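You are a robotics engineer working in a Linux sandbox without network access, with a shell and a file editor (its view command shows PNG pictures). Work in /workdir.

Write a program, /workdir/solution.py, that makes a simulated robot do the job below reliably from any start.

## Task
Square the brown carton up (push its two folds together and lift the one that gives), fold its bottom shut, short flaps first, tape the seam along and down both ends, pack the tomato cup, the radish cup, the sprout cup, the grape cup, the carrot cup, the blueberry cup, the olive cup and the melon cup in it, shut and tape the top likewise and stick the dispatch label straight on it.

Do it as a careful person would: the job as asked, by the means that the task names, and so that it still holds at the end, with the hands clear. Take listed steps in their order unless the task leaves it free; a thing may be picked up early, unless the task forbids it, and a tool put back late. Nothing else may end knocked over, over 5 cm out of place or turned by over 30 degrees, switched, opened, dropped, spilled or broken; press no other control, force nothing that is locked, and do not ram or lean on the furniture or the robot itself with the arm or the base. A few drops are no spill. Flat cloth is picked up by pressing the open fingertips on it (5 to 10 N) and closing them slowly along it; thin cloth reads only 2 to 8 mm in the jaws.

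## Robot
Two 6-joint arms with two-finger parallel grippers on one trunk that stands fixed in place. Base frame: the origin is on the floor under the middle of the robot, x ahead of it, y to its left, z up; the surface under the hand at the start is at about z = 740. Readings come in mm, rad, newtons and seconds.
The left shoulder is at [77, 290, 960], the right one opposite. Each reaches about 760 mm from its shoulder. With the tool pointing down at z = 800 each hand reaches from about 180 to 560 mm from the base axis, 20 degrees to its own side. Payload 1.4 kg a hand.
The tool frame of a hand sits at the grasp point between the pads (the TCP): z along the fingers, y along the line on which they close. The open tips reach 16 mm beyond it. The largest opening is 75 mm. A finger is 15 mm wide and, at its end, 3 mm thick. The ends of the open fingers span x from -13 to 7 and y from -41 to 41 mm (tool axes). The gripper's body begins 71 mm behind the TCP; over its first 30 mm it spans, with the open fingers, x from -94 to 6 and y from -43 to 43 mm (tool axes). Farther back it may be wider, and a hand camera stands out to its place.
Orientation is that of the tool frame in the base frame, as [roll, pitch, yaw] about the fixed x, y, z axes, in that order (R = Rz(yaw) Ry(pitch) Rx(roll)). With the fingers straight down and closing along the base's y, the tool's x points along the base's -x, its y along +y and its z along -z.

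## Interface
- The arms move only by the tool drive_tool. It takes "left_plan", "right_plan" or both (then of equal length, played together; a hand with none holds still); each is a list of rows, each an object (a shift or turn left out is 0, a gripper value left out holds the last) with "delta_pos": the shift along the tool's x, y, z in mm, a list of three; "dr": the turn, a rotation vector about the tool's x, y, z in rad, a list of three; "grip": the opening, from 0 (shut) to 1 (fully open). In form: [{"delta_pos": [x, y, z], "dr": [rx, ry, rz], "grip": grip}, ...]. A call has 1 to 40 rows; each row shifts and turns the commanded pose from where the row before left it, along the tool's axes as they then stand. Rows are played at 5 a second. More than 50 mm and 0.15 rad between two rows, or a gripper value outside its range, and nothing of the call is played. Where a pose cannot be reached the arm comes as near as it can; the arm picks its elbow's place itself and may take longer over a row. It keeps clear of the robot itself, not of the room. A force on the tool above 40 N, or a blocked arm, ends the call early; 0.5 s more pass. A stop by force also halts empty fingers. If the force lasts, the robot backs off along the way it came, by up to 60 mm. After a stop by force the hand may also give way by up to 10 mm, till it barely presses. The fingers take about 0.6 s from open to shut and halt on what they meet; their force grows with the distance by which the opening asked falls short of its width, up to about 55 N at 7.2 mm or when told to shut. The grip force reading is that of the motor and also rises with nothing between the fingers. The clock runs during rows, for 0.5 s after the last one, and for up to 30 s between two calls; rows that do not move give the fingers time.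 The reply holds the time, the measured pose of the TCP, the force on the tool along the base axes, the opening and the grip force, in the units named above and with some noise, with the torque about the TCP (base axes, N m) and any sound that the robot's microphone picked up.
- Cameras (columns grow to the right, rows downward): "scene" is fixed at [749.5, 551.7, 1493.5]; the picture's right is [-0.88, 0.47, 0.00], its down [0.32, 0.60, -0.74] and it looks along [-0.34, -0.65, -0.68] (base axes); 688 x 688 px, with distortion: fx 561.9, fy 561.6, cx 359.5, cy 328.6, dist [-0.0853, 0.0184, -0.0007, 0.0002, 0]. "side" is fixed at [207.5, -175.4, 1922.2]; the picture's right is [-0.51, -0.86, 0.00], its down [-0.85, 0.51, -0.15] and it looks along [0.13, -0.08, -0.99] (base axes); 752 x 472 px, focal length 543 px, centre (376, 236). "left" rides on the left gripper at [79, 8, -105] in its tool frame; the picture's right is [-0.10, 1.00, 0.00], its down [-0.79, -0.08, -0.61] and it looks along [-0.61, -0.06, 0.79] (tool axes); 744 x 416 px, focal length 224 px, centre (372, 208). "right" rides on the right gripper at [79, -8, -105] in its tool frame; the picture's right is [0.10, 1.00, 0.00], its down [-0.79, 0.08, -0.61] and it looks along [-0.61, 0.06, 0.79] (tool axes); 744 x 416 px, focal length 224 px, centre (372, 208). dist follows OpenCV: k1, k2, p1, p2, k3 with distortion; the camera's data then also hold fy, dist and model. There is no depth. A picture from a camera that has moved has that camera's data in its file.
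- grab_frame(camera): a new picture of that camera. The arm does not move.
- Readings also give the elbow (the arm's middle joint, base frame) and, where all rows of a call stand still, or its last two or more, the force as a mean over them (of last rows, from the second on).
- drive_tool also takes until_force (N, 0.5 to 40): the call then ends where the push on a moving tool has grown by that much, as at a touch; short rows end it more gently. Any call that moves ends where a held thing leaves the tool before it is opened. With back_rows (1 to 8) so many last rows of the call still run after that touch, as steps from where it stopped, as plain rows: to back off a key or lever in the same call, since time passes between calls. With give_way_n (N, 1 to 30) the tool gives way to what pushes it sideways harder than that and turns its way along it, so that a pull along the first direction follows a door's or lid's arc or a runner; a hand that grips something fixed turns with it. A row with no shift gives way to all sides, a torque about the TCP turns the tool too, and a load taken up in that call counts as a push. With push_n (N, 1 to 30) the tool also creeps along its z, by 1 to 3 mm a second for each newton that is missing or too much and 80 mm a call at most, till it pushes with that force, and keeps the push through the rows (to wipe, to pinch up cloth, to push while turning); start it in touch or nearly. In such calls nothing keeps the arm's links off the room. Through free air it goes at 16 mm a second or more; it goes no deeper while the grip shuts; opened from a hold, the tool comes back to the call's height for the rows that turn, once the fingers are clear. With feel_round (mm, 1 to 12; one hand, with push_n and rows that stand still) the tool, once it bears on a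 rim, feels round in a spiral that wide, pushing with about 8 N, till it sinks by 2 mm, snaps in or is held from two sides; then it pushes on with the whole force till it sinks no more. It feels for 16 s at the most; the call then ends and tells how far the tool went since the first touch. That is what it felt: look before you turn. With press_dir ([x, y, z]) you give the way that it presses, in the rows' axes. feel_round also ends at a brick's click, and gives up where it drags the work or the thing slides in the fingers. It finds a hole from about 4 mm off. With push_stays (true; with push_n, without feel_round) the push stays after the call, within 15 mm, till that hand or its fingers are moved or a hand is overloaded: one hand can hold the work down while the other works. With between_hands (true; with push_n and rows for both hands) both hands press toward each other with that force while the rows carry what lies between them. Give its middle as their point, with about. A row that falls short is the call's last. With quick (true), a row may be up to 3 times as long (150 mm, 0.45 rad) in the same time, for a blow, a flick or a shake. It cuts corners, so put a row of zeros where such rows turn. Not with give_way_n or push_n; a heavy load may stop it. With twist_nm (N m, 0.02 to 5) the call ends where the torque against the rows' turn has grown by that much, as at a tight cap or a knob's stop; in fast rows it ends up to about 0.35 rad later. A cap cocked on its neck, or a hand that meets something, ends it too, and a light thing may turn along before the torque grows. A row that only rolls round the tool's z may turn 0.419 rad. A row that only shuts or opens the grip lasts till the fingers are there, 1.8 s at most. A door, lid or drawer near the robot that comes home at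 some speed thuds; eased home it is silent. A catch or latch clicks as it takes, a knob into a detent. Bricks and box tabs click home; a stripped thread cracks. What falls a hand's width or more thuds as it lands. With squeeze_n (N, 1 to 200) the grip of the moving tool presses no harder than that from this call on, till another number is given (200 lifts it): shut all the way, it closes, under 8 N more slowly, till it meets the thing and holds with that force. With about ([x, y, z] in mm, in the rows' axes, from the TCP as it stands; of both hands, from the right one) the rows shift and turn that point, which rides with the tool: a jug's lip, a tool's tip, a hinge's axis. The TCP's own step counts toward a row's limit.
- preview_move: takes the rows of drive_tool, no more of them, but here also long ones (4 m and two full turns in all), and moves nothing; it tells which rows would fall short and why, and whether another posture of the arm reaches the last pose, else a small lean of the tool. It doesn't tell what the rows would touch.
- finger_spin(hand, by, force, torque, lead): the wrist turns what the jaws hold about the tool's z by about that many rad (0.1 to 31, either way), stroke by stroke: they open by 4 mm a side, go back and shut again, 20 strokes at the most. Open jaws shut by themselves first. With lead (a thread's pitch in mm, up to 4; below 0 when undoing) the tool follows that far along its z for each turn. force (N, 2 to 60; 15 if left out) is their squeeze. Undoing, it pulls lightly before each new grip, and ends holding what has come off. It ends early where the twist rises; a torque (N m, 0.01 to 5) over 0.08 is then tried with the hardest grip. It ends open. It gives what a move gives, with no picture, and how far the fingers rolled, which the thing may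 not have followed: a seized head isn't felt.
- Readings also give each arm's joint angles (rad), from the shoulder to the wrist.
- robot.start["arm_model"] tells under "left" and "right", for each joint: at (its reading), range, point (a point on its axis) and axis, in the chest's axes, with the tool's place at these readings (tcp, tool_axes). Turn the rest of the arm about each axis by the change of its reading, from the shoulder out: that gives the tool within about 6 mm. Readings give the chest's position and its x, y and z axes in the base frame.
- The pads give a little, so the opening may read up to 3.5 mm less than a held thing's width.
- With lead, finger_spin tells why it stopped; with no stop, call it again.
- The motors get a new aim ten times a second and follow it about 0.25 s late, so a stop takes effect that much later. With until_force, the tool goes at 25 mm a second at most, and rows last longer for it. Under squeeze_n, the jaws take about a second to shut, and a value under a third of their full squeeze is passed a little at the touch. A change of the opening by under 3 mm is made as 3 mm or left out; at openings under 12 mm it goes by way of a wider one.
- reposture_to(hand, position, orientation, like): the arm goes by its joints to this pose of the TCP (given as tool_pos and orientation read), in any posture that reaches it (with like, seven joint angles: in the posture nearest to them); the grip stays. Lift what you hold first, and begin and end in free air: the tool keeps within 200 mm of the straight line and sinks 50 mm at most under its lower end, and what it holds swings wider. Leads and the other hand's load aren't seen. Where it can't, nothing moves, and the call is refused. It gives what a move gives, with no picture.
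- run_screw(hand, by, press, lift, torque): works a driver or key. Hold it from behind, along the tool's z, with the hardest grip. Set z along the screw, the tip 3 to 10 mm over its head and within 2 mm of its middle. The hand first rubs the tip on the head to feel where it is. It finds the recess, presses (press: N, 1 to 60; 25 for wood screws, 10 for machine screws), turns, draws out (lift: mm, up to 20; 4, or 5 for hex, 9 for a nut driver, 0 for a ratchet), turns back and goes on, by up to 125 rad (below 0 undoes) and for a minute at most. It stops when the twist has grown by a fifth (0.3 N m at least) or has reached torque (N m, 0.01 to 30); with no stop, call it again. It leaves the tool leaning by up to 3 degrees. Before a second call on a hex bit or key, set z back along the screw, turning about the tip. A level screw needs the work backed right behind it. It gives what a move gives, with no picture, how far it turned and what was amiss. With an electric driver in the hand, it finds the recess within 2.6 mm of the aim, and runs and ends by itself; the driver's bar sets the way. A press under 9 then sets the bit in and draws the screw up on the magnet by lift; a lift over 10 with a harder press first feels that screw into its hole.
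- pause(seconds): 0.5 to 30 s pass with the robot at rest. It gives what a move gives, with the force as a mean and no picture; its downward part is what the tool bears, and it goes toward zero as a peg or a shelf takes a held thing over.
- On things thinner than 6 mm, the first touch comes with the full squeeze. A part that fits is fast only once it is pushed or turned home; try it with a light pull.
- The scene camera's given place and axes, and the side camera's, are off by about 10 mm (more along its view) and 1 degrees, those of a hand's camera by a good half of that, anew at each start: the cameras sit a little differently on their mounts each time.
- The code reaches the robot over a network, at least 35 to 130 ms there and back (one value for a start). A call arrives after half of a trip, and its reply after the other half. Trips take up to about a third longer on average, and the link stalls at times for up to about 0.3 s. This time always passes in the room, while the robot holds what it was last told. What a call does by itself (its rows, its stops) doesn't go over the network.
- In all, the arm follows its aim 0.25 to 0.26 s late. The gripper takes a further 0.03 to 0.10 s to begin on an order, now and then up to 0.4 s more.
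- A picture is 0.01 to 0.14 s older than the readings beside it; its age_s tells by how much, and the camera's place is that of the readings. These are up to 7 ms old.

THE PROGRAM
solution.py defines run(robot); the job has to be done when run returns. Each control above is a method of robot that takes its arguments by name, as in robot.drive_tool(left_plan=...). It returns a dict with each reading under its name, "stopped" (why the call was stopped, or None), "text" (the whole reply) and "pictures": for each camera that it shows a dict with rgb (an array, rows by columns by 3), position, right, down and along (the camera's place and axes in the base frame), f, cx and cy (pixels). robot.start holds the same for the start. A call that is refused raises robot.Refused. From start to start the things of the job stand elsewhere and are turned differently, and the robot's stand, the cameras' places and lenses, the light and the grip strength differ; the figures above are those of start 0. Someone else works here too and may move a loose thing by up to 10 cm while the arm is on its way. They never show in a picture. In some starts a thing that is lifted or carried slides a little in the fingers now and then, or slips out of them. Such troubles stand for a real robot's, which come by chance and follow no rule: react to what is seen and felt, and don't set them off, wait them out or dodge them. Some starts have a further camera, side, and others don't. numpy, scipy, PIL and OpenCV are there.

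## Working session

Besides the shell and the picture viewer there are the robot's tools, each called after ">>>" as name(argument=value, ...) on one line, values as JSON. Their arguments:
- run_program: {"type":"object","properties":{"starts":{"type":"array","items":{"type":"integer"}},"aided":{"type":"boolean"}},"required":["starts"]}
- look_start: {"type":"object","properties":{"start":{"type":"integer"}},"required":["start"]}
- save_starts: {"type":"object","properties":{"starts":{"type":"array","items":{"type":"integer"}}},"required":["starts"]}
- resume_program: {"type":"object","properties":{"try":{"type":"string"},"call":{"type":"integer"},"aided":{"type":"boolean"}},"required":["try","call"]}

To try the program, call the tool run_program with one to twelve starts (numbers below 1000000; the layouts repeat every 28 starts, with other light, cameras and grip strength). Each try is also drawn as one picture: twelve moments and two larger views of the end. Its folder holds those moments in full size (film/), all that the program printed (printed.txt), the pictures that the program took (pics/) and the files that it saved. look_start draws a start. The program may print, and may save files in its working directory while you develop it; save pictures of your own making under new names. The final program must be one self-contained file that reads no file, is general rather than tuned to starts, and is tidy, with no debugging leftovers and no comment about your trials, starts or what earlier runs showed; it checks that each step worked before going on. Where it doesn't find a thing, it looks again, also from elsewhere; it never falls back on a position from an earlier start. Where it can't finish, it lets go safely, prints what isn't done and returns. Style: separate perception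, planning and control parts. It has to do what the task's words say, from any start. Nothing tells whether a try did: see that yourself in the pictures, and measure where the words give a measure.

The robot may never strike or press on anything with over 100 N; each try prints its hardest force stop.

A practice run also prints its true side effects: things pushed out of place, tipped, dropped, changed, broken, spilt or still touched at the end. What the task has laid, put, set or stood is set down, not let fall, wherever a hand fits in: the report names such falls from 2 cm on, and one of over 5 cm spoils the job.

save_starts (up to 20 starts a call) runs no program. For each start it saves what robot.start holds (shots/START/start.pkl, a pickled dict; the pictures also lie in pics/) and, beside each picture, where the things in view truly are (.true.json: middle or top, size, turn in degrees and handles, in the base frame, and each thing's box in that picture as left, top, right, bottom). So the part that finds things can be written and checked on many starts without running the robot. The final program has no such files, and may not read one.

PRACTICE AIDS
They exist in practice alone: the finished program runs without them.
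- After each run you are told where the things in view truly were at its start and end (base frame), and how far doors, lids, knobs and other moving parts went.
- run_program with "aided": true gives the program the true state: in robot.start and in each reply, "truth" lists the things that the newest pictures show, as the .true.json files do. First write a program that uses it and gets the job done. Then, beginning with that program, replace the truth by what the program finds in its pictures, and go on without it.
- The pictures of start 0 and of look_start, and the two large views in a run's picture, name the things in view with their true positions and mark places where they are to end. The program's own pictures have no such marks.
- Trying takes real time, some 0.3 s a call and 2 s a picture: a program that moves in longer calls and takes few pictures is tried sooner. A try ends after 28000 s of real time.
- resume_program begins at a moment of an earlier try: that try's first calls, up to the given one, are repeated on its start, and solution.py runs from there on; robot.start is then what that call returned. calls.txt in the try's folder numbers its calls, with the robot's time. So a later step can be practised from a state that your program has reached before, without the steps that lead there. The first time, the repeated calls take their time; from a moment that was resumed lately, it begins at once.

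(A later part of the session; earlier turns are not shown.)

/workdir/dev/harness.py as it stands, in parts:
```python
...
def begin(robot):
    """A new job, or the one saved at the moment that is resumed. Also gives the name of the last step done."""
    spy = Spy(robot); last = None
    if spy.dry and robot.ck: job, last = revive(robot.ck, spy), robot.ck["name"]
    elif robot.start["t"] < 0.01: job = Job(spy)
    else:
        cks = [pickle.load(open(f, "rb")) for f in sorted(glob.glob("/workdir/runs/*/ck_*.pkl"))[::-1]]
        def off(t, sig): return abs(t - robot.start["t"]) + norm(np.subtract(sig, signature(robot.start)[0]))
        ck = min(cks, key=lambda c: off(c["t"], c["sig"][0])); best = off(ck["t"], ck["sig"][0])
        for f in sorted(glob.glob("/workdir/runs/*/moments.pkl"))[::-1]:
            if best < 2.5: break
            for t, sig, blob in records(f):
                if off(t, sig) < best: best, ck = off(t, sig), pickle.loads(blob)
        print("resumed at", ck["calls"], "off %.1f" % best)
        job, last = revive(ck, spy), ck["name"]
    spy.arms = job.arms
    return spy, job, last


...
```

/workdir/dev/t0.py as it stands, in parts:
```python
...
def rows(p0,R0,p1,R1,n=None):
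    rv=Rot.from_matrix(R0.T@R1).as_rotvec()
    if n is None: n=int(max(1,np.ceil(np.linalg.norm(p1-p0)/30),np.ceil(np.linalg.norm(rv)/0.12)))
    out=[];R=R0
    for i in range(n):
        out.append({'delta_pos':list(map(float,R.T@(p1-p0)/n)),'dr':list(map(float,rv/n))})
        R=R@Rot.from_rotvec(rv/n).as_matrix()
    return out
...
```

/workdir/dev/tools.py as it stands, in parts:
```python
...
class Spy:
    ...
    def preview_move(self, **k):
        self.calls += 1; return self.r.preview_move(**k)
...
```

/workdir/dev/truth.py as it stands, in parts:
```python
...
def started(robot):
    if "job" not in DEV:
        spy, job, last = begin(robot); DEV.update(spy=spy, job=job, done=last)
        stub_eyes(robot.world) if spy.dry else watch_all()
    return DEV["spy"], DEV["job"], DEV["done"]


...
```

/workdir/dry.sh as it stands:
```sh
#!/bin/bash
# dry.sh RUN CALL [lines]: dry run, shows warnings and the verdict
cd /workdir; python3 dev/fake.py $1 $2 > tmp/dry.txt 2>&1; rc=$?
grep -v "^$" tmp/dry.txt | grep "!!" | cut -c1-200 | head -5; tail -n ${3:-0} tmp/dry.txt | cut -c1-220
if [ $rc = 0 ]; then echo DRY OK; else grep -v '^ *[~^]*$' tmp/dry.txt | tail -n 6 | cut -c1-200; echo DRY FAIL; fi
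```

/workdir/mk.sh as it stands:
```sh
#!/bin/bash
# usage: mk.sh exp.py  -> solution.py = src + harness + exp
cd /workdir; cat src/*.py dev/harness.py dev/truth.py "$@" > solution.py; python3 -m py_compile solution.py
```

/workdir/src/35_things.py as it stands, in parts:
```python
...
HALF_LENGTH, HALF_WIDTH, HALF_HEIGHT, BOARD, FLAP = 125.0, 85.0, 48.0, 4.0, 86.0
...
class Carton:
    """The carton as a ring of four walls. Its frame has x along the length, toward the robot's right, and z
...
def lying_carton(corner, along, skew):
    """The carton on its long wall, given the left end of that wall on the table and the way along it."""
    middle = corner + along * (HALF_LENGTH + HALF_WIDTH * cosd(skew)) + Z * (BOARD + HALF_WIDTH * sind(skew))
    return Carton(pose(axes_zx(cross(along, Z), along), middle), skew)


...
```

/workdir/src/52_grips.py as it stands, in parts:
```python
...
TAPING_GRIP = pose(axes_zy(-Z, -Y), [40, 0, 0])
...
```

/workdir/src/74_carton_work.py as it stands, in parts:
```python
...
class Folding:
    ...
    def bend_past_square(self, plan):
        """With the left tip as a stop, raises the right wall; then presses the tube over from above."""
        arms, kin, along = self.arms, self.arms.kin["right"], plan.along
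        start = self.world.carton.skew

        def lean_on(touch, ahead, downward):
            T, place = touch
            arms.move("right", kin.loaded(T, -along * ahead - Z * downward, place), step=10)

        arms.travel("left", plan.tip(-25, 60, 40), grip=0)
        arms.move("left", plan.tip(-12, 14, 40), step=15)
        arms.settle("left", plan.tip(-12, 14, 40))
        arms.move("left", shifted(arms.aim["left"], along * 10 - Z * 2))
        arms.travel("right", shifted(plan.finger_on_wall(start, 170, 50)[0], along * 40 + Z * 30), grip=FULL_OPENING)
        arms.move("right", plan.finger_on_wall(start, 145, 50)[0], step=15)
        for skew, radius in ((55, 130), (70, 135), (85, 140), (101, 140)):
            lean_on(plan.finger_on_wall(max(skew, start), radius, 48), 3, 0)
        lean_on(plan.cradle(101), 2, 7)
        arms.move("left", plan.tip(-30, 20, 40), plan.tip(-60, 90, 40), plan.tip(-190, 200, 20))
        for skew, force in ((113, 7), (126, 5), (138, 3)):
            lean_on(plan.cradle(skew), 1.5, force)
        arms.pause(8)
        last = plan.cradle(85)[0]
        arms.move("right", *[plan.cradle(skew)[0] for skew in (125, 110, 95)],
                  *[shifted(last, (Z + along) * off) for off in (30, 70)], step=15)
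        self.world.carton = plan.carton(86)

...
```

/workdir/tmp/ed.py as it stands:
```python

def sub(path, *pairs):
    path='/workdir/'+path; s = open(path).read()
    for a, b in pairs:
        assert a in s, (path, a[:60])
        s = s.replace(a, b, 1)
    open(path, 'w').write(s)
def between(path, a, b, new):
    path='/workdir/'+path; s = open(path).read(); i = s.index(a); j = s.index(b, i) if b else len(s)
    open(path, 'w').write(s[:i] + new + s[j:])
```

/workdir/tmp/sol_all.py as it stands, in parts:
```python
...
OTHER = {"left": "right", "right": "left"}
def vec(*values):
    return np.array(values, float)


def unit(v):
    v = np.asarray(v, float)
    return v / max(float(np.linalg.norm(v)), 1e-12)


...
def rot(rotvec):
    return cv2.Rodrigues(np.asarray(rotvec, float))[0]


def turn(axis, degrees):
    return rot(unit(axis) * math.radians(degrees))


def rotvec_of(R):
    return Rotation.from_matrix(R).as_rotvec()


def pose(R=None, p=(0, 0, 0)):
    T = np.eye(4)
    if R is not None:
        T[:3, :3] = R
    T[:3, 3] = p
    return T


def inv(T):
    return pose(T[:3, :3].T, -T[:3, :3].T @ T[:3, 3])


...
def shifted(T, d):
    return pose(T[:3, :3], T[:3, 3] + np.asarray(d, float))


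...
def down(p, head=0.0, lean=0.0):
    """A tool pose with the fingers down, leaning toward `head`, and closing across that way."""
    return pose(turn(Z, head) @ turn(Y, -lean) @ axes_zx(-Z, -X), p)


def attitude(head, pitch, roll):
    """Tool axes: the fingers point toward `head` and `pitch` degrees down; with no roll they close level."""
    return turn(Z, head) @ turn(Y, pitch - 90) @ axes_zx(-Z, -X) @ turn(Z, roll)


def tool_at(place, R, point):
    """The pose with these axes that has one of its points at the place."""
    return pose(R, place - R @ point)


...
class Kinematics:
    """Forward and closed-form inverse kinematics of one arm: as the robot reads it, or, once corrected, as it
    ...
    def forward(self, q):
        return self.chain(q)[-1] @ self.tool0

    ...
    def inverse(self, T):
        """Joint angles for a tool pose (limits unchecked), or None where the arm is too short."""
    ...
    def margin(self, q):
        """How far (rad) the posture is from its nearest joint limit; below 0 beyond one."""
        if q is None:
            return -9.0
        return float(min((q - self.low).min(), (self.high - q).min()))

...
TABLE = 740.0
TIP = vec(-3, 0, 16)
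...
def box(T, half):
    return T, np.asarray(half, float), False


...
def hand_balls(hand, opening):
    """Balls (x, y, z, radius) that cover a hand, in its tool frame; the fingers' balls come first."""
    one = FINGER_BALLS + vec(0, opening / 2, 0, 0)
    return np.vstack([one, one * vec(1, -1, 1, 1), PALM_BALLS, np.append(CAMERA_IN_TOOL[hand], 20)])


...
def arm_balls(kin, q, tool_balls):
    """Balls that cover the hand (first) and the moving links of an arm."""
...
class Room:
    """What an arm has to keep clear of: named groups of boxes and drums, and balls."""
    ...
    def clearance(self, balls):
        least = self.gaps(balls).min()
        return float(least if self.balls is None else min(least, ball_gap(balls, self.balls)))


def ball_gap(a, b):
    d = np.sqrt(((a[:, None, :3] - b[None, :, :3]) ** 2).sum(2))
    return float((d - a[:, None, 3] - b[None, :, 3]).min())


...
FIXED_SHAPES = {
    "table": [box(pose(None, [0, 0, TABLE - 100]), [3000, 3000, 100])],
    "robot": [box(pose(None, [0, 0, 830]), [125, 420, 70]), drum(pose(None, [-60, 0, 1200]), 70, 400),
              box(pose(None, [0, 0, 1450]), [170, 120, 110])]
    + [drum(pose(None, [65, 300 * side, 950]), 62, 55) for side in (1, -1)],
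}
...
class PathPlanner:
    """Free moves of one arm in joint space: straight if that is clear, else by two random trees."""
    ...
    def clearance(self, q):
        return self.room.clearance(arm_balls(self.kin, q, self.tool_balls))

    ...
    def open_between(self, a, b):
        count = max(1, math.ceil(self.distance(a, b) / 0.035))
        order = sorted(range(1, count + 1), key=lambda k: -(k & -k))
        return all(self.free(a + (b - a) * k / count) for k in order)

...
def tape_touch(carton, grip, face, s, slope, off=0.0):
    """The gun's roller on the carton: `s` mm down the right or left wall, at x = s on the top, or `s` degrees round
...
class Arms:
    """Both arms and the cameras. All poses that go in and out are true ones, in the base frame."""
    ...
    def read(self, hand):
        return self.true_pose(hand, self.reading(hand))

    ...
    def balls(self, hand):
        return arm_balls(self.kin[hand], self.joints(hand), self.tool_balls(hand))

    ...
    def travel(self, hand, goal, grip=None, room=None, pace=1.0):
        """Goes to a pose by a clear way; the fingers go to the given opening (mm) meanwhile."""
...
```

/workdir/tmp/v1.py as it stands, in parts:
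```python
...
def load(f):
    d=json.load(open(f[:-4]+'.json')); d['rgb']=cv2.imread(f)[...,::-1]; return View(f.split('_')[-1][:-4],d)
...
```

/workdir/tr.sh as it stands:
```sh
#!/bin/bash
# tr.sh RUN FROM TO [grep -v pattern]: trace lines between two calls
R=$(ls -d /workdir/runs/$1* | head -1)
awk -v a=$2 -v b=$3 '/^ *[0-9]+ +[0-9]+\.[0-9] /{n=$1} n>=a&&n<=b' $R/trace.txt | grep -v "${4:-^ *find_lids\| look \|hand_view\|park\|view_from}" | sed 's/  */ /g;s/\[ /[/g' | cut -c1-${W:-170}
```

```bash
cd /workdir; sed -n '172,181p' runs/104_start29/calls.txt | cut -c1-70; W=60 ./tr.sh 104 172 180 'find_lids\|true\|fit_'; cat src/76_taping.py src/56_tape_moves.py
```

```text
172 329.1 s drive_tool
173 332.4 s drive_tool
174 332.5 s grab_frame
175 337.8 s drive_tool
176 337.9 s grab_frame
177 338.0 s grab_frame
178 338.1 s grab_frame
179 342.3 s drive_tool
180 343.8 s drive_tool
181 344.6 s drive_tool
172 329.1 pop:2349 R[410 -396 883] e[1 1 -1] a1 F[-3 1 -3] o
173 332.4 hand_view:2012 L[315 114 1107] e[0 0 -2] a1 F[-2 -
174 332.4 look left rw=44 rbf=0 bw=135 btf=0 ([406.0, -94.0,
175 337.8 hand_view:2012 R[295 -439 958] e[-1 -1 -1] a0 F[1 
176 337.8 look right rbf=0 bbf=0 rw=44 bw=135 ([406.0, -94.0
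177 337.8 look scene rbf=0 bbf=0 rw=44 bw=135 ([406.0, -94.0
178 337.8 look side rbf=0 bbf=0 rw=44 bw=135 ([406.0, -94.0,
179 342.3 bend_past_squa:2361 L[405 71 815] e[-1 4 3] a0 F[-
180 343.8 bend_past_squa:2362 L[404 56 768] e[-1 2 2] a1 F[0


# ======================================================= control: taping

class Taping:
    """Lays one strip up the right wall, along the seam and down the left wall, while the left hand holds the carton."""

    def __init__(self, arms, eyes):
        self.arms, self.eyes, self.world = arms, eyes, arms.world
        self.grip, self.bias = TAPING_GRIP, np.zeros(3)

    def aim(self, face, s, slope, force=0.0, off=0.0):
        touch = tape_touch(self.world.carton, self.grip, face, s, slope, off)
        return shifted(touch.pressing(self.arms.kin["right"], force), self.bias)

    def miss(self, face, s, slope, force=0.0, off=0.0):
        """What the roller lacks of a station."""
        roller = apply(self.arms.read("right") @ inv(self.grip), ROLLER)
        return tape_touch(self.world.carton, self.grip, face, s, slope, off).place - roller

    def roll(self, *stations, step=5.0):
        """Takes the roller through the stations, and steers it back to the seam."""
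        self.arms.move("right", *[self.aim(*station) for station in stations], step=step, swing=0.06)
        across = self.world.carton.T[:3, 1]
        self.bias += across * np.clip(0.6 * self.miss(*stations[-1]) @ across, -6, 6)

    def start_strip(self):
        self.bias = np.zeros(3)
        depth, slope = (70, 115) if self.world.carton.T[2, 3] > TABLE + 100 else (65, 107)
        self.arms.travel("right", self.aim("right", depth - 8, slope, 0, 30), pace=0.6)
        self.roll(("right", depth, slope, 0, 12), ("right", depth, slope, 0, 4), step=8)
        self.roll(("right", depth, slope, 6), step=8)
        self.roll(("right", 35, 111, 6))
        self.roll(("right", 3, 115, 6))
        self.roll(("right", -2, 115), step=6)
        self.roll(("right edge", 30, 115, 0, 6), ("top", 135, 115, 0, 8))
        self.roll(("top", 115, 115, 0, 6), ("top", 115, 115, 1))
        self.roll(("top", 113, 115, 8))
        self.roll(("top", 90, 105, 8))
        self.roll(("top", 60, 85, 9))

    def run_along(self):
        arms = self.arms
        lifted = shifted(arms.read("left"), Z * 15)
        arms.move("left", lifted, shifted(lifted, Z * 35 - self.world.carton.T[:3, 0] * 150), step=12)
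        arms.travel("left", down(vec(300, 520, 1000), 30), grip=0)
        for station in ((0, 65), (-50, 50), (-90, 35), (-115, 25)):
            self.roll(("top", *station, 9), step=6)

    def brace(self):
        arms, kin = self.arms, self.arms.kin["right"]
        poses = [arms.read("right")] + [self.aim("left", *key) for key in ((0, 25), (68, 25), (68, 45), (68, 62))]
        others = np.vstack([arm_balls(kin, kin.inverse(T), arms.tool_balls("right")) for T in poses])
        T, value = plan_brace(arms.kin["left"], self.world.carton, Room(self.world.groups()), others)
        arms.travel("left", shifted(T, Z * 25), grip=0)
        arms.move("left", T, arms.kin["left"].loaded(T, -Z * 25, apply(T, TIP)), step=6)

    def end_strip(self):
        self.roll(("top", -118, 25, 9), step=6)
        self.roll(("top", -122, 25, 0, 2), step=6)
        self.roll(("left edge", 45, 25, 0, 5), ("left", 5, 25, 0, 5))
        self.roll(("left", 10, 25, 1), ("left", 10, 25, 6))
        self.roll(("left", 40, 25, 6))
        self.roll(("left", 68, 25, 6))

    def cut(self):
        """Swings the gun off the wall till the tape parts."""
        arms = self.arms
        self.roll(("left", 68, 28, 0, 10), step=8)
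        arms.move("left", shifted(arms.read("left"), Z * 25), step=8)
        arms.travel("left", down(vec(300, 520, 1000), 30))
        for off, s, slope in ((50, 66, 55), (85, 64, 75), (110, 62, 86), (135, 55, 95)):
            self.roll(("left", s, slope, 0, off), step=12)
            if "snap" in arms.heard:
                break

    def lay_strip(self):
        self.start_strip()
        self.run_along()
        self.brace()
        self.end_strip()
        self.cut()


# ======================================================== planning: the tape's way

def tape_touch(carton, grip, face, s, slope, off=0.0):
    """The gun's roller on the carton: `s` mm down the right or left wall, at x = s on the top, or `s` degrees round
    an edge. The gun's handle leads, and rises from the level by `slope` degrees."""
    top, end = HALF_HEIGHT + BOARD / 2, HALF_LENGTH + BOARD
    spot, normal = {"right": (vec(end, 0, top - s), X), "right edge": (vec(end, 0, top), X * cosd(s) + Z * sind(s)),
                    "top": (vec(s, 0, top), Z), "left edge": (vec(-end, 0, top), Z * cosd(s) - X * sind(s)),
                    "left": (vec(-end, 0, top - s), -X)}[face]
    u, v = X * cosd(slope) - Z * sind(slope), X * sind(slope) + Z * cosd(slope)
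    G = carton.T @ tool_at(spot + normal * (ROLLER_RADIUS + off), np.column_stack([u, v, cross(u, v)]), ROLLER)
    return Touch(G @ grip, apply(G, ROLLER), -carton.T[:3, :3] @ normal, None)


def plan_brace(kin, carton, room, others):
    """Where the left hand's shut fingers press on the top, well clear of the other arm's balls."""
    balls = hand_balls("left", 0)

    def brace(p):
        return tool_at(apply(carton.T, [p[3], p[4], HALF_HEIGHT + BOARD]), attitude(*p[:3]), TIP)

    def cost(p):
        value, arm = strain(kin, brace(p), room, balls, FINGER_ENDS, 12)
        crowded = 0 if arm is None else 1 - ball_gap(arm, others) / 60
        return max(value, crowded) + max(0, abs(p[3]) - 105, abs(p[4]) - 70, 42 - abs(p[4])) / 10 + max(0, 65 - p[1]) / 40

    seeds = [(head, pitch, roll, x, y) for head in (-90, -45, 0) for pitch in (60, 85) for roll in (-60, 0, 60)
             for x in (-90, 0) for y in (60, -60)]
    p, value = minimise(cost, seeds, (15, 8, 20, 20, 10), rounds=20)
    return brace(p), value
```

```bash
cd /workdir; sed -i 's/if off(t, sig) < best: best, ck/if off(t, sig) < best + 1e-6: best, ck/' dev/harness.py; for s in 61 138; do grep -n "meet\|brace\|end_strip\|run_along\|??" runs/102_start$s/trace.txt | sed 's/  */ /g;s/\[ /[/g' | cut -c1-260 | head -12; echo; done; sed -n 1,132p src/20_kinematics.py | grep -n "def \|^class\|= " | head -60
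```

```text
388:273 573.4 run_along:2571 L[425 123 984] e[1 -1 1] a0 F[4 -2 -2] o34.4 
389:274 578.8 run_along:2572 L[300 521 1002] e[0 1 2] a1 F[1 0 1] o0.0 
394:279 599.2 brace:2581 L[381 3 1080] e[46 19 115] a28 F[-3 3 -2] o0.0 left hand out of reach, approached as far as the arm can: row 20 (row 20: the arm would meet the other arm; short by 25.0 mm and 0
395:280 601.4 brace:2581 L[446 122 1137] e[-1 1 2] a1 F[-5 2 -6] o0.0 
396:281 603.6 brace:2581 L[365 -53 1069] e[30 -37 105] a30 F[-3 3 -2] o0.0 left hand out of reach, approached as far as the arm can: row 7 (row 7: the arm would meet the other arm; short by 19.0 mm and 0.0
397:282 605.8 brace:2581 L[432 51 1116] e[1 -4 -2] a1 F[-3 1 -4] o0.0 
398:283 609.4 brace:2581 L[284 -114 1000] e[-52 -98 36] a31 F[3 -4 2] o0.0 left hand out of reach, approached as far as the arm can: row 10 (row 10: the arm would meet the other arm; short by 19.0 mm and 0
399:284 611.6 brace:2581 L[401 -95 1043] e[-2 -1 -4] a1 F[3 -3 1] o0.0 
400: ?? brace:2581 left [335. -16. 964.] j3 0.56 near flap/b11 26 arm 20: no clear way for the left arm
405:289 621.5 leave_gun:2303 R[413 155 1069] e[-177 505 73] a104 F[0 2 -3] o21.6 right hand out of reach, approached as far as the arm can: row 4 (row 4: the arm would meet the other arm; short by 16.0 mm and 0.
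407: ?? leave_gun:2303 right [296. -466. 859.] j5 0.28 table/b36 67 arm 312: no clear way for the right arm
416: self.brace()

402:285 563.1 run_along:2571 L[403 110 971] e[4 -14 -13] a1 F[3 -4 -3] o34.3 
403:286 568.4 run_along:2572 L[304 506 986] e[4 -14 -14] a1 F[-5 -3 -3] o0.0 
408:291 590.1 brace:2581 L[317 -4 949] e[3 -14 -16] a1 F[-4 5 -2] o0.0 
409:292 591.6 brace:2582 L[317 -2 938] e[31 -36 20] a10 F[-2 1 19] o0.0 left hand out of reach, approached as far as the arm can: row 5 (row 5: the arm would meet the other arm; short by 5.0 mm and 0.0 
410:293 592.4 roll:2549 R[350 194 1048] e[1 -8 11] a7 F[0 -6 4] o21.8 right hand out of reach, approached as far as the arm can: row 1 (row 1: the arm would meet the other arm; short by 3.0 mm and 0.0
411:294 593.2 roll:2549 R[350 194 1048] e[2 -7 -3] a2 F[0 -4 3] o21.8 right hand out of reach, approached as far as the arm can: row 1 (row 1: the arm would meet the other arm; short by 10.0 mm and 0.
412:295 594.0 roll:2549 R[350 194 1048] e[10 -33 19] a2 F[-1 -5 3] o21.8 right hand out of reach, approached as far as the arm can: row 1 (row 1: the arm would meet the other arm; short by 9.0 mm and 0.0
413:296 594.7 roll:2549 R[350 194 1048] e[5 -10 28] a9 F[0 -4 3] o21.8 right hand out of reach, approached as far as the arm can: row 1 (row 1: the arm would meet the other arm; short by 6.0 mm and 0.0
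414:297 595.5 roll:2549 R[350 194 1048] e[6 -9 58] a10 F[-1 -4 3] o21.8 right hand out of reach, approached as far as the arm can: row 1 (row 1: the arm would meet the other arm; short by 3.0 mm and 0.0
415:298 596.5 roll:2549 R[350 194 1048] e[8 -9 87] a10 F[0 -4 4] o21.8 right hand out of reach, approached as far as the arm can: row 2 (row 2: the arm would meet the other arm; short by 4.0 mm and 0.0
416:299 597.2 roll:2549 R[350 194 1048] e[14 -31 74] a1 F[-1 -3 4] o21.8 right hand out of reach, approached as far as the arm can: row 1 (row 1: the arm would meet the other arm; short by 3.0 mm and 0.0
497:367 750.9 run_along:2571 L[391 168 987] e[0 0 3] a1 F[3 -3 -1] o34.0 

3:# ============================================================== kinematics
5:class Kinematics:
9:    USED = [0, 1, 3, 4, 5, 6]
10:    STIFFNESS = np.array([250.0, 320.0, 280.0, 13.5, 13.5, 12.0])
12:    def __init__(self, start, hand):
13:        model = start["arm_model"][hand]
14:        chest = pose(np.array(start["chest axes"], float).T, start["chest position"])
15:        self.q0 = np.array(model["at"], float)[self.USED]
16:        self.low, self.high = np.array(model["range"], float)[self.USED].T
17:        self.points = apply(chest, np.array(model["point"], float)[self.USED])
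18:        self.axes = np.array([unit(chest[:3, :3] @ a) for a in np.array(model["axis"], float)[self.USED]])
19:        tool = np.array(model["tool_axes"], float)
20:        self.tool0 = chest @ pose(axes_zx(tool[2], tool[0]), model["tcp"])
21:        pts, ax = self.points, self.axes
22:        self.wrist0 = pts[5] + ax[5] * np.dot(pts[4] - pts[5], ax[5])
23:        self.wrist_in_tool = apply(inv(self.tool0), self.wrist0)
24:        self.base = pts[0]
25:        self.side0 = ax[1]
26:        self.out0 = cross(self.side0, Z)
27:        in_plane = np.array([[np.dot(p - self.base, self.out0), p[2]] for p in (*pts[1:4], self.wrist0)])
28:        self.shoulder2, links = in_plane[0], np.diff(in_plane, axis=0)
29:        self.length = [norm(v) for v in links]
30:        self.pitch0 = [-math.atan2(v[1], v[0]) for v in links]
31:        self.low[2] = self.q0[2] - (self.pitch0[1] - self.pitch0[0]) + 0.15
32:        self.offsets, self.stand, self.unstand = np.zeros(6), np.eye(4), np.eye(4)
33:        self.flex = np.radians([0.03, 0.04, 0.03, 0.38, 0.55, 0.6])
34:        self.ahead = self.inverse(down(vec(self.base[0] + 320, self.base[1], 800)))
36:    def corrected(self, errors):
39:        arm = copy.copy(self)
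40:        arm.flex = self.flex + np.radians([0, 0, 0, errors[11], errors[12], 0])
41:        R = rot(np.radians([errors[6], errors[7], 0]))
42:        arm.offsets, arm.stand = np.radians(errors[:6]), pose(R, self.base - R @ self.base)
43:        miss = arm.forward(self.ahead + arm.flex * self.weight_on(self.ahead))[:3, 3] - self.forward(self.ahead)[:3, 3]
44:        arm.stand = shifted(arm.stand, errors[8:11] - miss)
45:        arm.unstand = inv(arm.stand)
48:    def chain(self, q):
50:        T, out = self.stand, []
52:            R = rot(self.axes[k] * angle)
53:            T = T @ pose(R, self.points[k] - R @ self.points[k])
57:    def forward(self, q):
60:    def weight_on(self, q):
62:        links = self.chain(q)
63:        axes = np.array([T[:3, :3] @ axis for T, axis in zip(links, self.axes)])
64:        joints = np.array([apply(T, point) for T, point in zip(links, self.points)])
65:        wrist, palm = apply(links[3], self.wrist0), apply(links[5] @ self.tool0, [-38, 0, -95])
66:        centres = np.array([joints[0], (joints[1] + joints[2]) / 2, (joints[2] + joints[3]) / 2,
68:        weights = vec(0, 13.7, 9.8, 4.4, 3.9, 7.8)
71:    def inverse(self, T):
73:        T = self.unstand @ T
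74:        w = apply(T, self.wrist_in_tool) - self.base
75:        azimuth = math.atan2(w[1], w[0])
76:        out = vec(math.cos(azimuth), math.sin(azimuth), 0)
77:        side = cross(Z, out)
78:        q = self.q0.copy()
79:        swing = math.radians(wrap(math.degrees(azimuth) - bearing(self.out0)))
80:        q[0] += swing * np.sign(self.axes[0][2])
81:        q[0] = (q[0] + math.pi - 0.2) % (2 * math.pi) - math.pi + 0.2
82:        z = T[:3, 2]
83:        pitch = -math.atan2(z[2], np.dot(z, out))
85:            pitch += 2 * math.pi
```

```bash
cd /workdir; cat > tmp/e.py <<'EOF'
exec(open('/workdir/tmp/ed.py').read())
sub('src/74_carton_work.py', ('((113, 7), (126, 5), (138, 3))','((113, 7), (126, 5), (135, 3))'))
EOF
python3 tmp/e.py
cat > dev/x10.py <<'EOF'


def run(robot):
    spy, job, last = started(robot); arms = job.arms; rng = np.random.default_rng(0); out = []
    site = pose(turn(Z, -90), [400, -80, TABLE + HALF_HEIGHT + FLAP]); c = Carton(site)
    job.world.carton = None if False else lying_carton(vec(400, 100, TABLE), vec(0, -1, 0), 2)
    arms.room = lambda hand: Room(dict(FIXED_SHAPES, low=[box(pose(None, [400, 0, 780]), [400, 600, 60])]), arms.balls(OTHER[hand]))
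    arms.travel("left", down(vec(300, 450, 1000), 50), grip=0)
    kl, kr = arms.nominal["left"], arms.nominal["right"]; shown = 0
    for station in (("top", -115, 25), ("left", 68, 25), ("left", 68, 62), ("top", 0, 65)):
        arms.travel("right", tape_touch(c, TAPING_GRIP, *station).T, grip=22)
        qr = kr.inverse(arms.command["right"]); rb = arm_balls(kr, qr, hand_balls("right", 22)); n = 0
        def g(T):
            q = kl.inverse(T)
            if kl.margin(q) < 0.1: return -999
            b = arm_balls(kl, q, hand_balls("left", 0))
            return ball_gap(b, rb) if Room(FIXED_SHAPES).clearance(b) > 25 else -999
        for _ in range(4000):
            P = tool_at(vec(rng.uniform(280, 520), rng.uniform(-200, 200), rng.uniform(900, 1100)), attitude(rng.uniform(-120, 30), rng.uniform(45, 95), rng.uniform(-90, 90)), TIP)
            if not 70 < g(P) < 110: continue
            Q = shifted(P, unit(rng.normal(size=3)) * 130); ends = between(P, [Q], 5, 1)
            gs = [g(T) for T in ends]
            if min(gs) < -900 or min(gs) > -12: continue
            way = PathPlanner(kl, Room(FIXED_SHAPES, rb), hand_balls("left", 0)); way.ends = []; way.margin = 60
            a, b = kl.inverse(arms.command["left"]), kl.inverse(P)
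            if not way.open_between(a, b): continue
            path = [kl.forward(a + (b - a) * s) for s in np.linspace(0, 1, 13)[1:]] + ends; rows = []; T0 = arms.command["left"]
            for T in path:
                d = inv(T0) @ T; rows.append({"delta_pos": d[:3, 3].tolist(), "dr": rotvec_of(d[:3, :3]).tolist()}); T0 = T
            text = robot.preview_move(left_plan=rows[:40])["text"] if not spy.dry else ""
            out.append((qr, [kl.inverse(T) for T in path], text)); n += 1
            if shown < 1: print(text[:500]); shown += 1
            if n >= 40: break
        print(station, n)
    pickle.dump(out, open("oracle.pkl", "wb"))
EOF
./mk.sh dev/x10.py; sed -n 1,60p src/35_things.py | grep -n "class Carton" -A8; ./dry.sh start 0 6
```

```text
33:class Carton:
34-    """The carton as a ring of four walls. Its frame has x along the length, toward the robot's right, and z
35-    through the opening that is being worked on. Flap angles run from 0 (straight on) to 90 (shut)."""
36-
37-    def __init__(self, T, skew=90.0, upper=None, lower=None):
38-        self.T, self.skew = T, skew
39-        self.upper = dict(upper or dict.fromkeys(SIDES, 0.0))
40-        self.lower = dict(lower or dict.fromkeys(SIDES, 0.0))
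41-
  File "/workdir/solution.py", line 2910, in moment
    if spy.dry and spy.calls % 50 == 0: snapshot(job, None)
                                        ~~~~~~~~^^^^^^^^^^^
  File "/workdir/solution.py", line 2920, in snapshot
    blob = pickle.dumps(dict(job=pickle_free({k: v for k, v in job.__dict__.items() if k in ("world", "arms") or type(v).__name__ not in globals() or type(v).__name__ in ("Carton", "Touch")}), calls=spy.calls, t=spy.t, s
AttributeError: Can't get local object 'run.<locals>.<lambda>'
    if "job" in DEV: moment(DEV["job"])
  File "/workdir/solution.py", line 2910, in moment
    if spy.dry and spy.calls % 50 == 0: snapshot(job, None)
  File "/workdir/solution.py", line 2920, in snapshot
    blob = pickle.dumps(dict(job=pickle_free({k: v for k, v in job.__dict__.items() if k in ("world", "arms") or type(v).__name__ not in globals() or type(v).__name__ in ("Carton", "Touch")}), calls=s
AttributeError: Can't get local object 'run.<locals>.<lambda>'
DRY FAIL
```

```bash
cd /workdir; sed -i 's/    arms.room = lambda hand: /    Arms.room = lambda self, hand: /' dev/x10.py; ./mk.sh dev/x10.py; time ./dry.sh start 0 6
```

```text
('top', -115, 25) 0
('left', 68, 25) 0
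('left', 68, 62) 0

('top', 0, 65) 14
t=11
DRY OK
real	0m6.392s
user	0m6.423s
sys	0m0.091s
```

```bash
cd /workdir; cat > dev/x10.py <<'EOF'


def run(robot):
    spy, job, last = started(robot); arms = job.arms; rng = np.random.default_rng(0); out = []
    site = pose(turn(Z, -90), [400, -80, TABLE + HALF_HEIGHT + FLAP]); c = Carton(site)
    Arms.room = lambda self, hand: Room(dict(FIXED_SHAPES, low=[box(pose(None, [400, 0, 780]), [400, 600, 60])]), arms.balls(OTHER[hand]) + vec(0, 0, 0, 20))
    kl, kr = arms.nominal["left"], arms.nominal["right"]; shown = 0
    for station in (("top", -115, 25), ("left", 68, 25), ("left", 68, 62), ("top", 0, 65)):
        try:
            arms.travel("left", down(vec(200, 520, 1000), 60), grip=0)
            arms.travel("right", tape_touch(c, TAPING_GRIP, *station).T, grip=22)
        except Trouble as e: print(station, e); continue
        qr = kr.inverse(arms.command["right"]); rb = arm_balls(kr, qr, hand_balls("right", 22)); n = 0
        def g(T):
            q = kl.inverse(T)
            if kl.margin(q) < 0.1: return -999
            b = arm_balls(kl, q, hand_balls("left", 0))
            return ball_gap(b, rb) if Room(FIXED_SHAPES).clearance(b) > 25 else -999
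        for _ in range(3000):
            P = tool_at(vec(rng.uniform(280, 520), rng.uniform(-100, 250), rng.uniform(900, 1000)), attitude(rng.uniform(-120, 30), rng.uniform(45, 95), rng.uniform(-90, 90)), TIP)
            if not 55 < g(P) < 80: continue
            try: arms.travel("left", P)
            except Trouble: continue
            P = arms.command["left"]; m = 0
            for _ in range(60):
                Q = pose(rot(rng.normal(size=3) * 0.2) @ P[:3, :3], P[:3, 3] + unit(rng.normal(size=3)) * 130); ends = between(P, [Q], 4, 1)
                gs = [g(T) for T in ends]
                if min(gs) < -900 or min(gs) > -12: continue
                rows = []; T0 = P
                for T in ends:
                    d = inv(T0) @ T; rows.append({"delta_pos": d[:3, 3].tolist(), "dr": rotvec_of(d[:3, :3]).tolist()}); T0 = T
                text = robot.preview_move(left_plan=rows[:40])["text"] if not spy.dry else ""
                out.append((qr, [kl.inverse(T) for T in ends], text)); m += 1
                if shown < 1: print(text[:400]); shown += 1
                if m >= 4: break
            n += 1
            if n >= 9: break
        print(station, n, len(out))
    pickle.dump(out, open("oracle.pkl", "wb"))
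EOF
./mk.sh dev/x10.py; time ./dry.sh start 0 8
```

```text
('top', -115, 25) 0 0

('left', 68, 25) 9 36
('left', 68, 62) 9 68
('top', 0, 65) 9 99
t=106
DRY OK
real	0m14.295s
user	0m14.297s
sys	0m0.055s
```

>>> run_program(starts=[0])

```text
start 0: the program ran to its end; ended at 127 s after 134 calls; force stops 0; side effects: none; picture: runs/106_start0/film.png
truly, at the start (base frame, mm): brown carton middle [383.0, -72.0, 742.0], turned -83.0 degrees; tomato cup middle [296.0, 189.0, 770.0], turned -66.0 degrees; brown carton inside top [341.0, -78.0, 828.0], turned -83.0 degrees; radish cup middle [264.0, -635.0, 770.0], turned -117.0 degrees; sprout cup middle [413.0, 146.0, 770.0], turned 91.0 degrees; grape cup middle [600.0, 62.0, 770.0], turned -28.0 degrees; carrot cup middle [525.0, 180.0, 770.0], turned 127.0 degrees; blueberry cup middle [469.0, 275.0, 770.0], turned 0.0 degrees; olive cup middle [655.0, 269.0, 770.0], turned -64.0 degrees; melon cup middle [579.0, -77.0, 770.0], turned 51.0 degrees; dispatch label middle [388.0, -591.0, 815.0], turned -86.0 degrees; brown carton back bottom flap middle [314.0, -252.0, 752.0], turned to 0.0 degrees (shut 90.0, open 0.0); brown carton back wall middle [405.0, -241.0, 752.0], turned to 178.0 degrees (shut 90.0, open 0.0); brown carton front bottom flap middle [292.0, -84.0, 742.0], turned to 0.0 degrees (shut 90.0, open 0.0); brown carton back top flap middle [495.0, -229.0, 752.0], turned to 0.0 degrees (shut 90.0, open 0.0); brown carton left bottom flap middle [291.0, -44.0, 749.0], turned to 0.0 degrees (shut 90.0, open 0.0)
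truly, at the end (base frame, mm): brown carton middle [383.0, -72.0, 742.0], turned -83.0 degrees; tomato cup middle [296.0, 189.0, 770.0], turned -66.0 degrees; brown carton inside top [341.0, -78.0, 828.0], turned -83.0 degrees; radish cup middle [264.0, -635.0, 770.0], turned -117.0 degrees; sprout cup middle [413.0, 146.0, 770.0], turned 91.0 degrees; grape cup middle [600.0, 62.0, 770.0], turned -28.0 degrees; carrot cup middle [525.0, 180.0, 770.0], turned 127.0 degrees; blueberry cup middle [469.0, 275.0, 770.0], turned 0.0 degrees; olive cup middle [655.0, 269.0, 770.0], turned -64.0 degrees; melon cup middle [579.0, -77.0, 770.0], turned 51.0 degrees; dispatch label middle [388.0, -591.0, 815.0], turned -86.0 degrees; brown carton left top flap middle [465.0, -21.0, 749.0], turned to 0.0 degrees (shut 90.0, open 0.0); brown carton left wall middle [378.0, -32.0, 749.0], turned to 2.0 degrees (shut 90.0, open 0.0); brown carton front top flap middle [474.0, -61.0, 742.0], turned to 0.0 degrees (shut 90.0, open 0.0); brown carton left bottom flap middle [291.0, -44.0, 749.0], turned to 0.0 degrees (shut 90.0, open 0.0); brown carton front bottom flap middle [292.0, -84.0, 742.0], turned to 0.0 degrees (shut 90.0, open 0.0)
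truly, parts that move: brown carton back bottom flap turns from 90 (shut) to 0 (open) degrees: 0 at the start, 0 to 0 on the way, 0 at the end; brown carton back wall turns from 90 (shut) to 0 (open) degrees: 178 at the start, 178 to 178 on the way, 178 at the end; brown carton front bottom flap turns from 90 (shut) to 0 (open) degrees: 0 at the start, 0 to 0 on the way, 0 at the end; brown carton back top flap turns from 90 (shut) to 0 (open) degrees: 0 at the start, 0 to 0 on the way, 0 at the end; brown carton left bottom flap turns from 90 (shut) to 0 (open) degrees: 0 at the start, 0 to 0 on the way, 0 at the end; brown carton left wall turns from 90 (shut) to 0 (open) degrees: 2 at the start, 2 to 2 on the way, 2 at the end; brown carton left top flap turns from 90 (shut) to 0 (open) degrees: 0 at the start, 0 to 0 on the way, 0 at the end; brown carton front top flap turns from 90 (shut) to 0 (open) degrees: 0 at the start, 0 to 0 on the way, 0 at the end
('top', -115, 25) 0 0
left hand would fall short: row 33 (row 33: the arm would meet the other arm; short by 3.0 mm and 0.0 rad; no clear posture reaches the last pose from here; it does with the tool turned by [-0.052, 0.262, 0.0] rad about the base axes)
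('left', 68, 25) 9 36
('left', 68, 62) 9 68
('top', 0, 65) 9 99
```

```bash
cd /workdir; cat > tmp/orc.py <<'EOF'
import pickle,re,glob,numpy as np
exec("".join(open(f).read() for f in sorted(glob.glob('/workdir/src/*.py'))))
st=pickle.load(open('/workdir/shots/0/start.pkl','rb')); kl,kr=Kinematics(st,'left'),Kinematics(st,'right')
D=[]
for qr,qs,text in pickle.load(open('/workdir/runs/106_start0/oracle.pkl','rb')):
    m=re.search(r'row (\d+): the arm would meet the other arm; short by ([\d.]+)',text)
    rb=arm_balls(kr,qr,hand_balls('right',22))
    k=(int(m.group(1))-2) if m else len(qs)-1
    lb=arm_balls(kl,qs[max(k,0)],hand_balls('left',0))
    d=np.sqrt(((lb[:,None,:3]-rb[None,:,:3])**2).sum(2))-lb[:,None,3]-rb[None,:,3]
    i,j=np.unravel_index(d.argmin(),d.shape); D.append((round(d.min()),int(i),int(j),bool(m)))
print(len(lb)); print(" ".join("%d(%d,%d)%s"%(g,i,j,'' if m else '-') for g,i,j,m in sorted(D,reverse=True)))
EOF
python3 tmp/orc.py
```

```text
45
32(33,41) 31(29,40) 30(36,40) 30(33,40) 29(25,40) 28(36,40) 28(33,40) 28(29,40) 27(36,39) 26(25,40) 24(33,40) 20(22,18) 19(33,40) 19(25,40) 18(29,40) 16(36,38) 13(42,34) 12(36,24) 12(35,10) 12(34,24) 12(34,24) 12(33,41) 11(44,34) 11(35,9) 11(34,24) 10(36,24) 10(34,26) 9(33,36) 8(44,34) 8(36,10) 8(36,9) 8(36,5) 8(29,39) 6(36,26) 6(35,24) 5(37,21) 5(37,10) 5(34,1) 5(33,39) 5(33,39) 4(36,10) 4(36,8) 4(34,7) 4(34,3) 3(34,34) 3(28,11) 2(34,5) 0(28,10) 0(28,1) 0(24,15) -1(34,10) -1(34,9) -1(34,9) -1(24,4) -2(34,24) -2(34,9) -2(33,12) -2(25,2) -3(25,39) -3(23,8) -5(34,10) -6(25,2) -7(23,28) -8(28,39) -8(28,0) -8(23,22) -10(34,28) -11(23,2) -12(33,23) -12(23,9) -13(33,4) -13(27,10)- -13(26,18) -13(23,26) -14(24,26)- -15(33,15)- -15(25,4)- -15(23,8) -16(27,3) -17(27,9)- -17(26,11)- -18(33,4)- -19(25,3)- -20(23,28)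 -20(21,7)- -20(19,2)- -21(27,0) -22(27,3) -22(25,0)- -23(27,3)- -23(25,18)- -23(25,3) -24(27,5)- -24(27,3) -26(33,25)- -27(27,24)- -27(7,33) -29(27,1) -31(21,26)-
```

```bash
cd /workdir; cat > tmp/orc.py <<'EOF'
import pickle,re,glob,numpy as np
exec("".join(open(f).read() for f in sorted(glob.glob('/workdir/src/*.py'))))
st=pickle.load(open('/workdir/shots/0/start.pkl','rb')); kl,kr=Kinematics(st,'left'),Kinematics(st,'right')
def B(kin,q,tb,r):
    b=arm_balls(kin,q,tb); e=b[-3,:3]; p=b[-9,:3]
    return np.vstack([b,[np.append(e+(p-e)*s,r) for s in (0.15,0.3,0.45,0.6)]])
for r in (0,40,48,56):
  D=[]
  for qr,qs,text in pickle.load(open('/workdir/runs/106_start0/oracle.pkl','rb')):
    m=re.search(r'row (\d+): the arm would meet the other arm; short by ([\d.]+)',text)
    rb=B(kr,qr,hand_balls('right',22),r)
    k=(int(m.group(1))-2) if m else len(qs)-1
    lb=B(kl,qs[max(k,0)],hand_balls('left',0),r)
    d=np.sqrt(((lb[:,None,:3]-rb[None,:,:3])**2).sum(2))-lb[:,None,3]-rb[None,:,3]
    i,j=np.unravel_index(d.argmin(),d.shape)
    if m and (max(i,j)>=38): D.append((round(d.min()),int(i),int(j)))
  print(r," ".join("%d(%d,%d)"%x for x in sorted(D,reverse=True)))
EOF
python3 tmp/orc.py; sed -n 1,60p tmp/chart.py | cut -c1-200; grep -n "TAPING_GRIP =\|CARRY_GRIP =" -A2 src/*.py
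```

```text
0 32(33,41) 31(29,40) 30(36,40) 30(33,40) 29(25,40) 28(36,40) 28(33,40) 28(29,40) 27(36,39) 26(25,40) 24(33,40) 19(33,40) 19(25,40) 18(29,40) 16(36,38) 13(42,34) 12(33,41) 11(44,34) 8(44,34) 8(29,39) 5(33,39) 5(33,39) -3(25,39) -8(28,39)
40 32(33,41) 31(29,40) 30(36,40) 30(33,40) 29(25,40) 28(36,40) 28(33,40) 28(29,40) 27(36,39) 26(25,40) 24(33,40) 19(33,40) 19(25,40) 18(29,40) 16(36,38) 13(42,34) 12(33,41) 11(44,34) 8(44,34) 8(29,39) 5(33,39) 5(33,39) -3(25,39) -13(25,47)
48 32(33,41) 31(29,40) 30(36,40) 30(33,40) 28(36,40) 28(29,40) 27(36,39) 26(25,40) 24(33,40) 24(25,45) 23(33,46) 19(33,40) 19(25,40) 18(29,40) 13(48,38) 12(33,41) 11(44,34) 9(45,34) 8(44,34) 8(29,39) 4(48,24) 1(33,47) -3(33,47) -3(25,39) -21(25,47)
56 31(29,40) 30(36,40) 28(36,40) 28(29,40) 27(33,46) 26(33,45) 26(25,40) 24(48,39) 24(33,40) 19(25,40) 18(33,45) 18(29,40) 16(25,45) 15(33,46) 12(33,41) 11(44,34) 8(44,34) 5(48,38) 3(29,47) 1(45,34) -3(48,24) -3(47,34) -3(33,48) -3(25,39) -4(48,24) -7(33,47) -11(33,47) -29(25,47)
def chart(w,title='',extra=(),sc=0.21):
    im=np.full((int(1000*sc),int(1700*sc),3),255,np.uint8); f=lambda p:(np.column_stack([(850-np.atleast_2d(p)[:,1])*sc,(950-np.atleast_2d(p)[:,0])*sc])*16).astype(np.int32)
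    def poly(shapes,col,fill=True):
        for s in shapes:
            P=corners([s]) if not s[2] else np.array([s[0][:3,3]+heading(a)*s[1][0] for a in range(0,360,20)]); h=cv2.convexHull(f(P))
            cv2.fillPoly(im,[h],col,cv2.LINE_AA,4) if fill else cv2.polylines(im,[h],True,col,1,cv2.LINE_AA,4)
    poly([w['table']],(200,225,235)); poly(FIXED_SHAPES['robot'][:1]+FIXED_SHAPES['robot'][3:],(90,90,90),False); poly(w['leaflet'],(170,170,170))
    poly(thaw(w['carton']).shapes(),(90,150,200)); poly(gun_shapes(w['gun'])[:4],(0,0,220)) if w['gun'] is not None else 0
    if w['label'] is not None: poly(feeder_shapes(w['label'])[:1],(40,40,40)); poly(feeder_shapes(w['label'])[1:],(255,255,255))
    for n,p in w['cups'].items(): poly([cup_shape(p)],tuple(int(255*c) for c in LID_COLOURS[n][::-1]))
    poly(extra,(0,150,0),False); cv2.putText(im,title,(3,14),0,0.5,(0,0,0),1); return im
src/52_grips.py:124:CARRY_GRIP = pose(axes_zy(-Z, Y), [15, 0, 0])
src/52_grips.py:125:TAPING_GRIP = pose(axes_zy(-Z, -Y), [40, 0, 0])
src/52_grips.py-126-
src/52_grips.py-127-
```

```bash
cd /workdir; grep -n "clearance(\|ball_gap(" src/*.py | cut -c1-170; cat > tmp/br.py <<'EOF'
import pickle,re,glob,sys,numpy as np
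exec("".join(open(f).read() for f in sorted(glob.glob('/workdir/src/*.py'))))
np.set_printoptions(precision=0,suppress=True,linewidth=200)
st=pickle.load(open('/workdir/shots/0/start.pkl','rb')); kl,kr=Kinematics(st,'left'),Kinematics(st,'right')
FENCE=vec(10,10,10,10,16,30,30,30,8,8,8)
def fenced(b): b=b.copy(); b[-11:,3]+=FENCE; return b
print([n for n in globals() if 'GUN' in n or 'gun' in n])
EOF
python3 tmp/br.py; sed -n '/^def gun_shapes/,/^def feeder/p' src/35_things.py; grep -n "def gun_load" -A8 src/*.py; grep -n "def attitude" -A6 src/*.py; grep -n "def minimise" -A22 src/10*.py
```

```text
src/30_body.py:87:    def clearance(self, balls):
src/30_body.py:89:        return float(least if self.balls is None else min(least, ball_gap(balls, self.balls)))
src/30_body.py:92:def ball_gap(a, b):
src/50_paths.py:17:    def clearance(self, q):
src/50_paths.py:18:        return self.room.clearance(arm_balls(self.kin, q, self.tool_balls))
src/50_paths.py:26:        return self.clearance(q) >= need
src/50_paths.py:34:        self.ends = [(start, self.clearance(start)), (goal, self.clearance(goal))]
src/50_paths.py:99:    return max(0.0, 1 - kin.margin(q) / 0.35, 1 - room.clearance(tested) / want), balls
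src/50_paths.py:131:        if seen >= least - attempt // 2500 and seen and room.clearance(balls) > 55:
src/50_paths.py:155:        tight = max(0, 1 - kin.margin(q) / 0.25) + 2 * max(0, 1 - room.clearance(balls) / 45)
src/56_tape_moves.py:26:        crowded = 0 if arm is None else 1 - ball_gap(arm, others) / 60
src/60_arms.py:200:        if self.room(hand).clearance(self.balls(hand)) < 25:
src/60_arms.py:227:        if room.clearance(arm_balls(kin, target, balls)) < 0:
src/72_handling.py:115:            if Room({name: [cup_shape(foot)]}).clearance(balls) < 12:
['GUN_HEIGHT', 'GUN_WEIGHT', 'GUN_CENTRE', 'GUN_BALLS', 'gun_load', 'gun_shapes', 'find_gun', 'plan_gun_rest']
def gun_shapes(G):
    return [box(G, [60, 12, 20]), drum(G @ pose(None, [128, 26, 2]), 55, 30), drum(G @ pose(None, ROLLER), 15, 28),
            box(G @ pose(turn(Z, -55), [197, 0, 0]), [55, 16, 28]), box(G @ pose(None, [150, -10, -27]), [85, 35, 2])]


def red_parts(G):
    """The gun's handle, and its hub as a twelve-sided plate."""
    hub = [box(G @ pose(turn(Z, way), HUB), [34.7, 9.3, 0.5]) for way in range(0, 180, 30)]
    return [box(G @ pose(None, [5, 0, -1.5]), [64.5, 10.4, 15.3])] + hub


def feeder_shapes(L):
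src/35_things.py:29:def gun_load(grip):
src/35_things.py-30-    return Load("tape gun", 15, placed(inv(grip), GUN_BALLS), GUN_WEIGHT, apply(inv(grip), GUN_CENTRE))
src/35_things.py-31-
src/35_things.py-32-
src/35_things.py-33-class Carton:
src/35_things.py-34-    """The carton as a ring of four walls. Its frame has x along the length, toward the robot's right, and z
src/35_things.py-35-    through the opening that is being worked on. Flap angles run from 0 (straight on) to 90 (shut)."""
src/35_things.py-36-
src/35_things.py-37-    def __init__(self, T, skew=90.0, upper=None, lower=None):
src/10_geometry.py:133:def attitude(head, pitch, roll):
src/10_geometry.py-134-    """Tool axes: the fingers point toward `head` and `pitch` degrees down; with no roll they close level."""
src/10_geometry.py-135-    return turn(Z, head) @ turn(Y, pitch - 90) @ axes_zx(-Z, -X) @ turn(Z, roll)
src/10_geometry.py-136-
src/10_geometry.py-137-
src/10_geometry.py-138-def tool_at(place, R, point):
src/10_geometry.py-139-    """The pose with these axes that has one of its points at the place."""
147:def minimise(cost, seeds, spread, rounds=14, brood=14, seed=1):
148-    """A small evolution strategy: the best parameters near the seeds, and their cost."""
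149-    random = np.random.default_rng(seed)
150-    spread = np.asarray(spread, float)
151-    pool = sorted(((cost(np.asarray(s, float)), k, np.asarray(s, float)) for k, s in enumerate(seeds)))
152-    for k in range(rounds):
153-        parents = pool[:max(1, 4 - 4 * k // rounds)]
154-        scale = 0.85 ** (k * 14 / rounds)
155-        for j in range(brood):
156-            child = parents[j % len(parents)][2] + random.normal(0, 1, len(spread)) * spread * scale
157-            pool.append((cost(child), len(seeds) + k * brood + j, child))
158-        pool = sorted(pool)[:4]
159-    return pool[0][2], pool[0][0]
160-
161-
162-class Trouble(Exception):
163-    """A step cannot go on as planned."""
164-
165-
166-class Slip(Trouble):
167-    """A held thing has left the fingers."""
```

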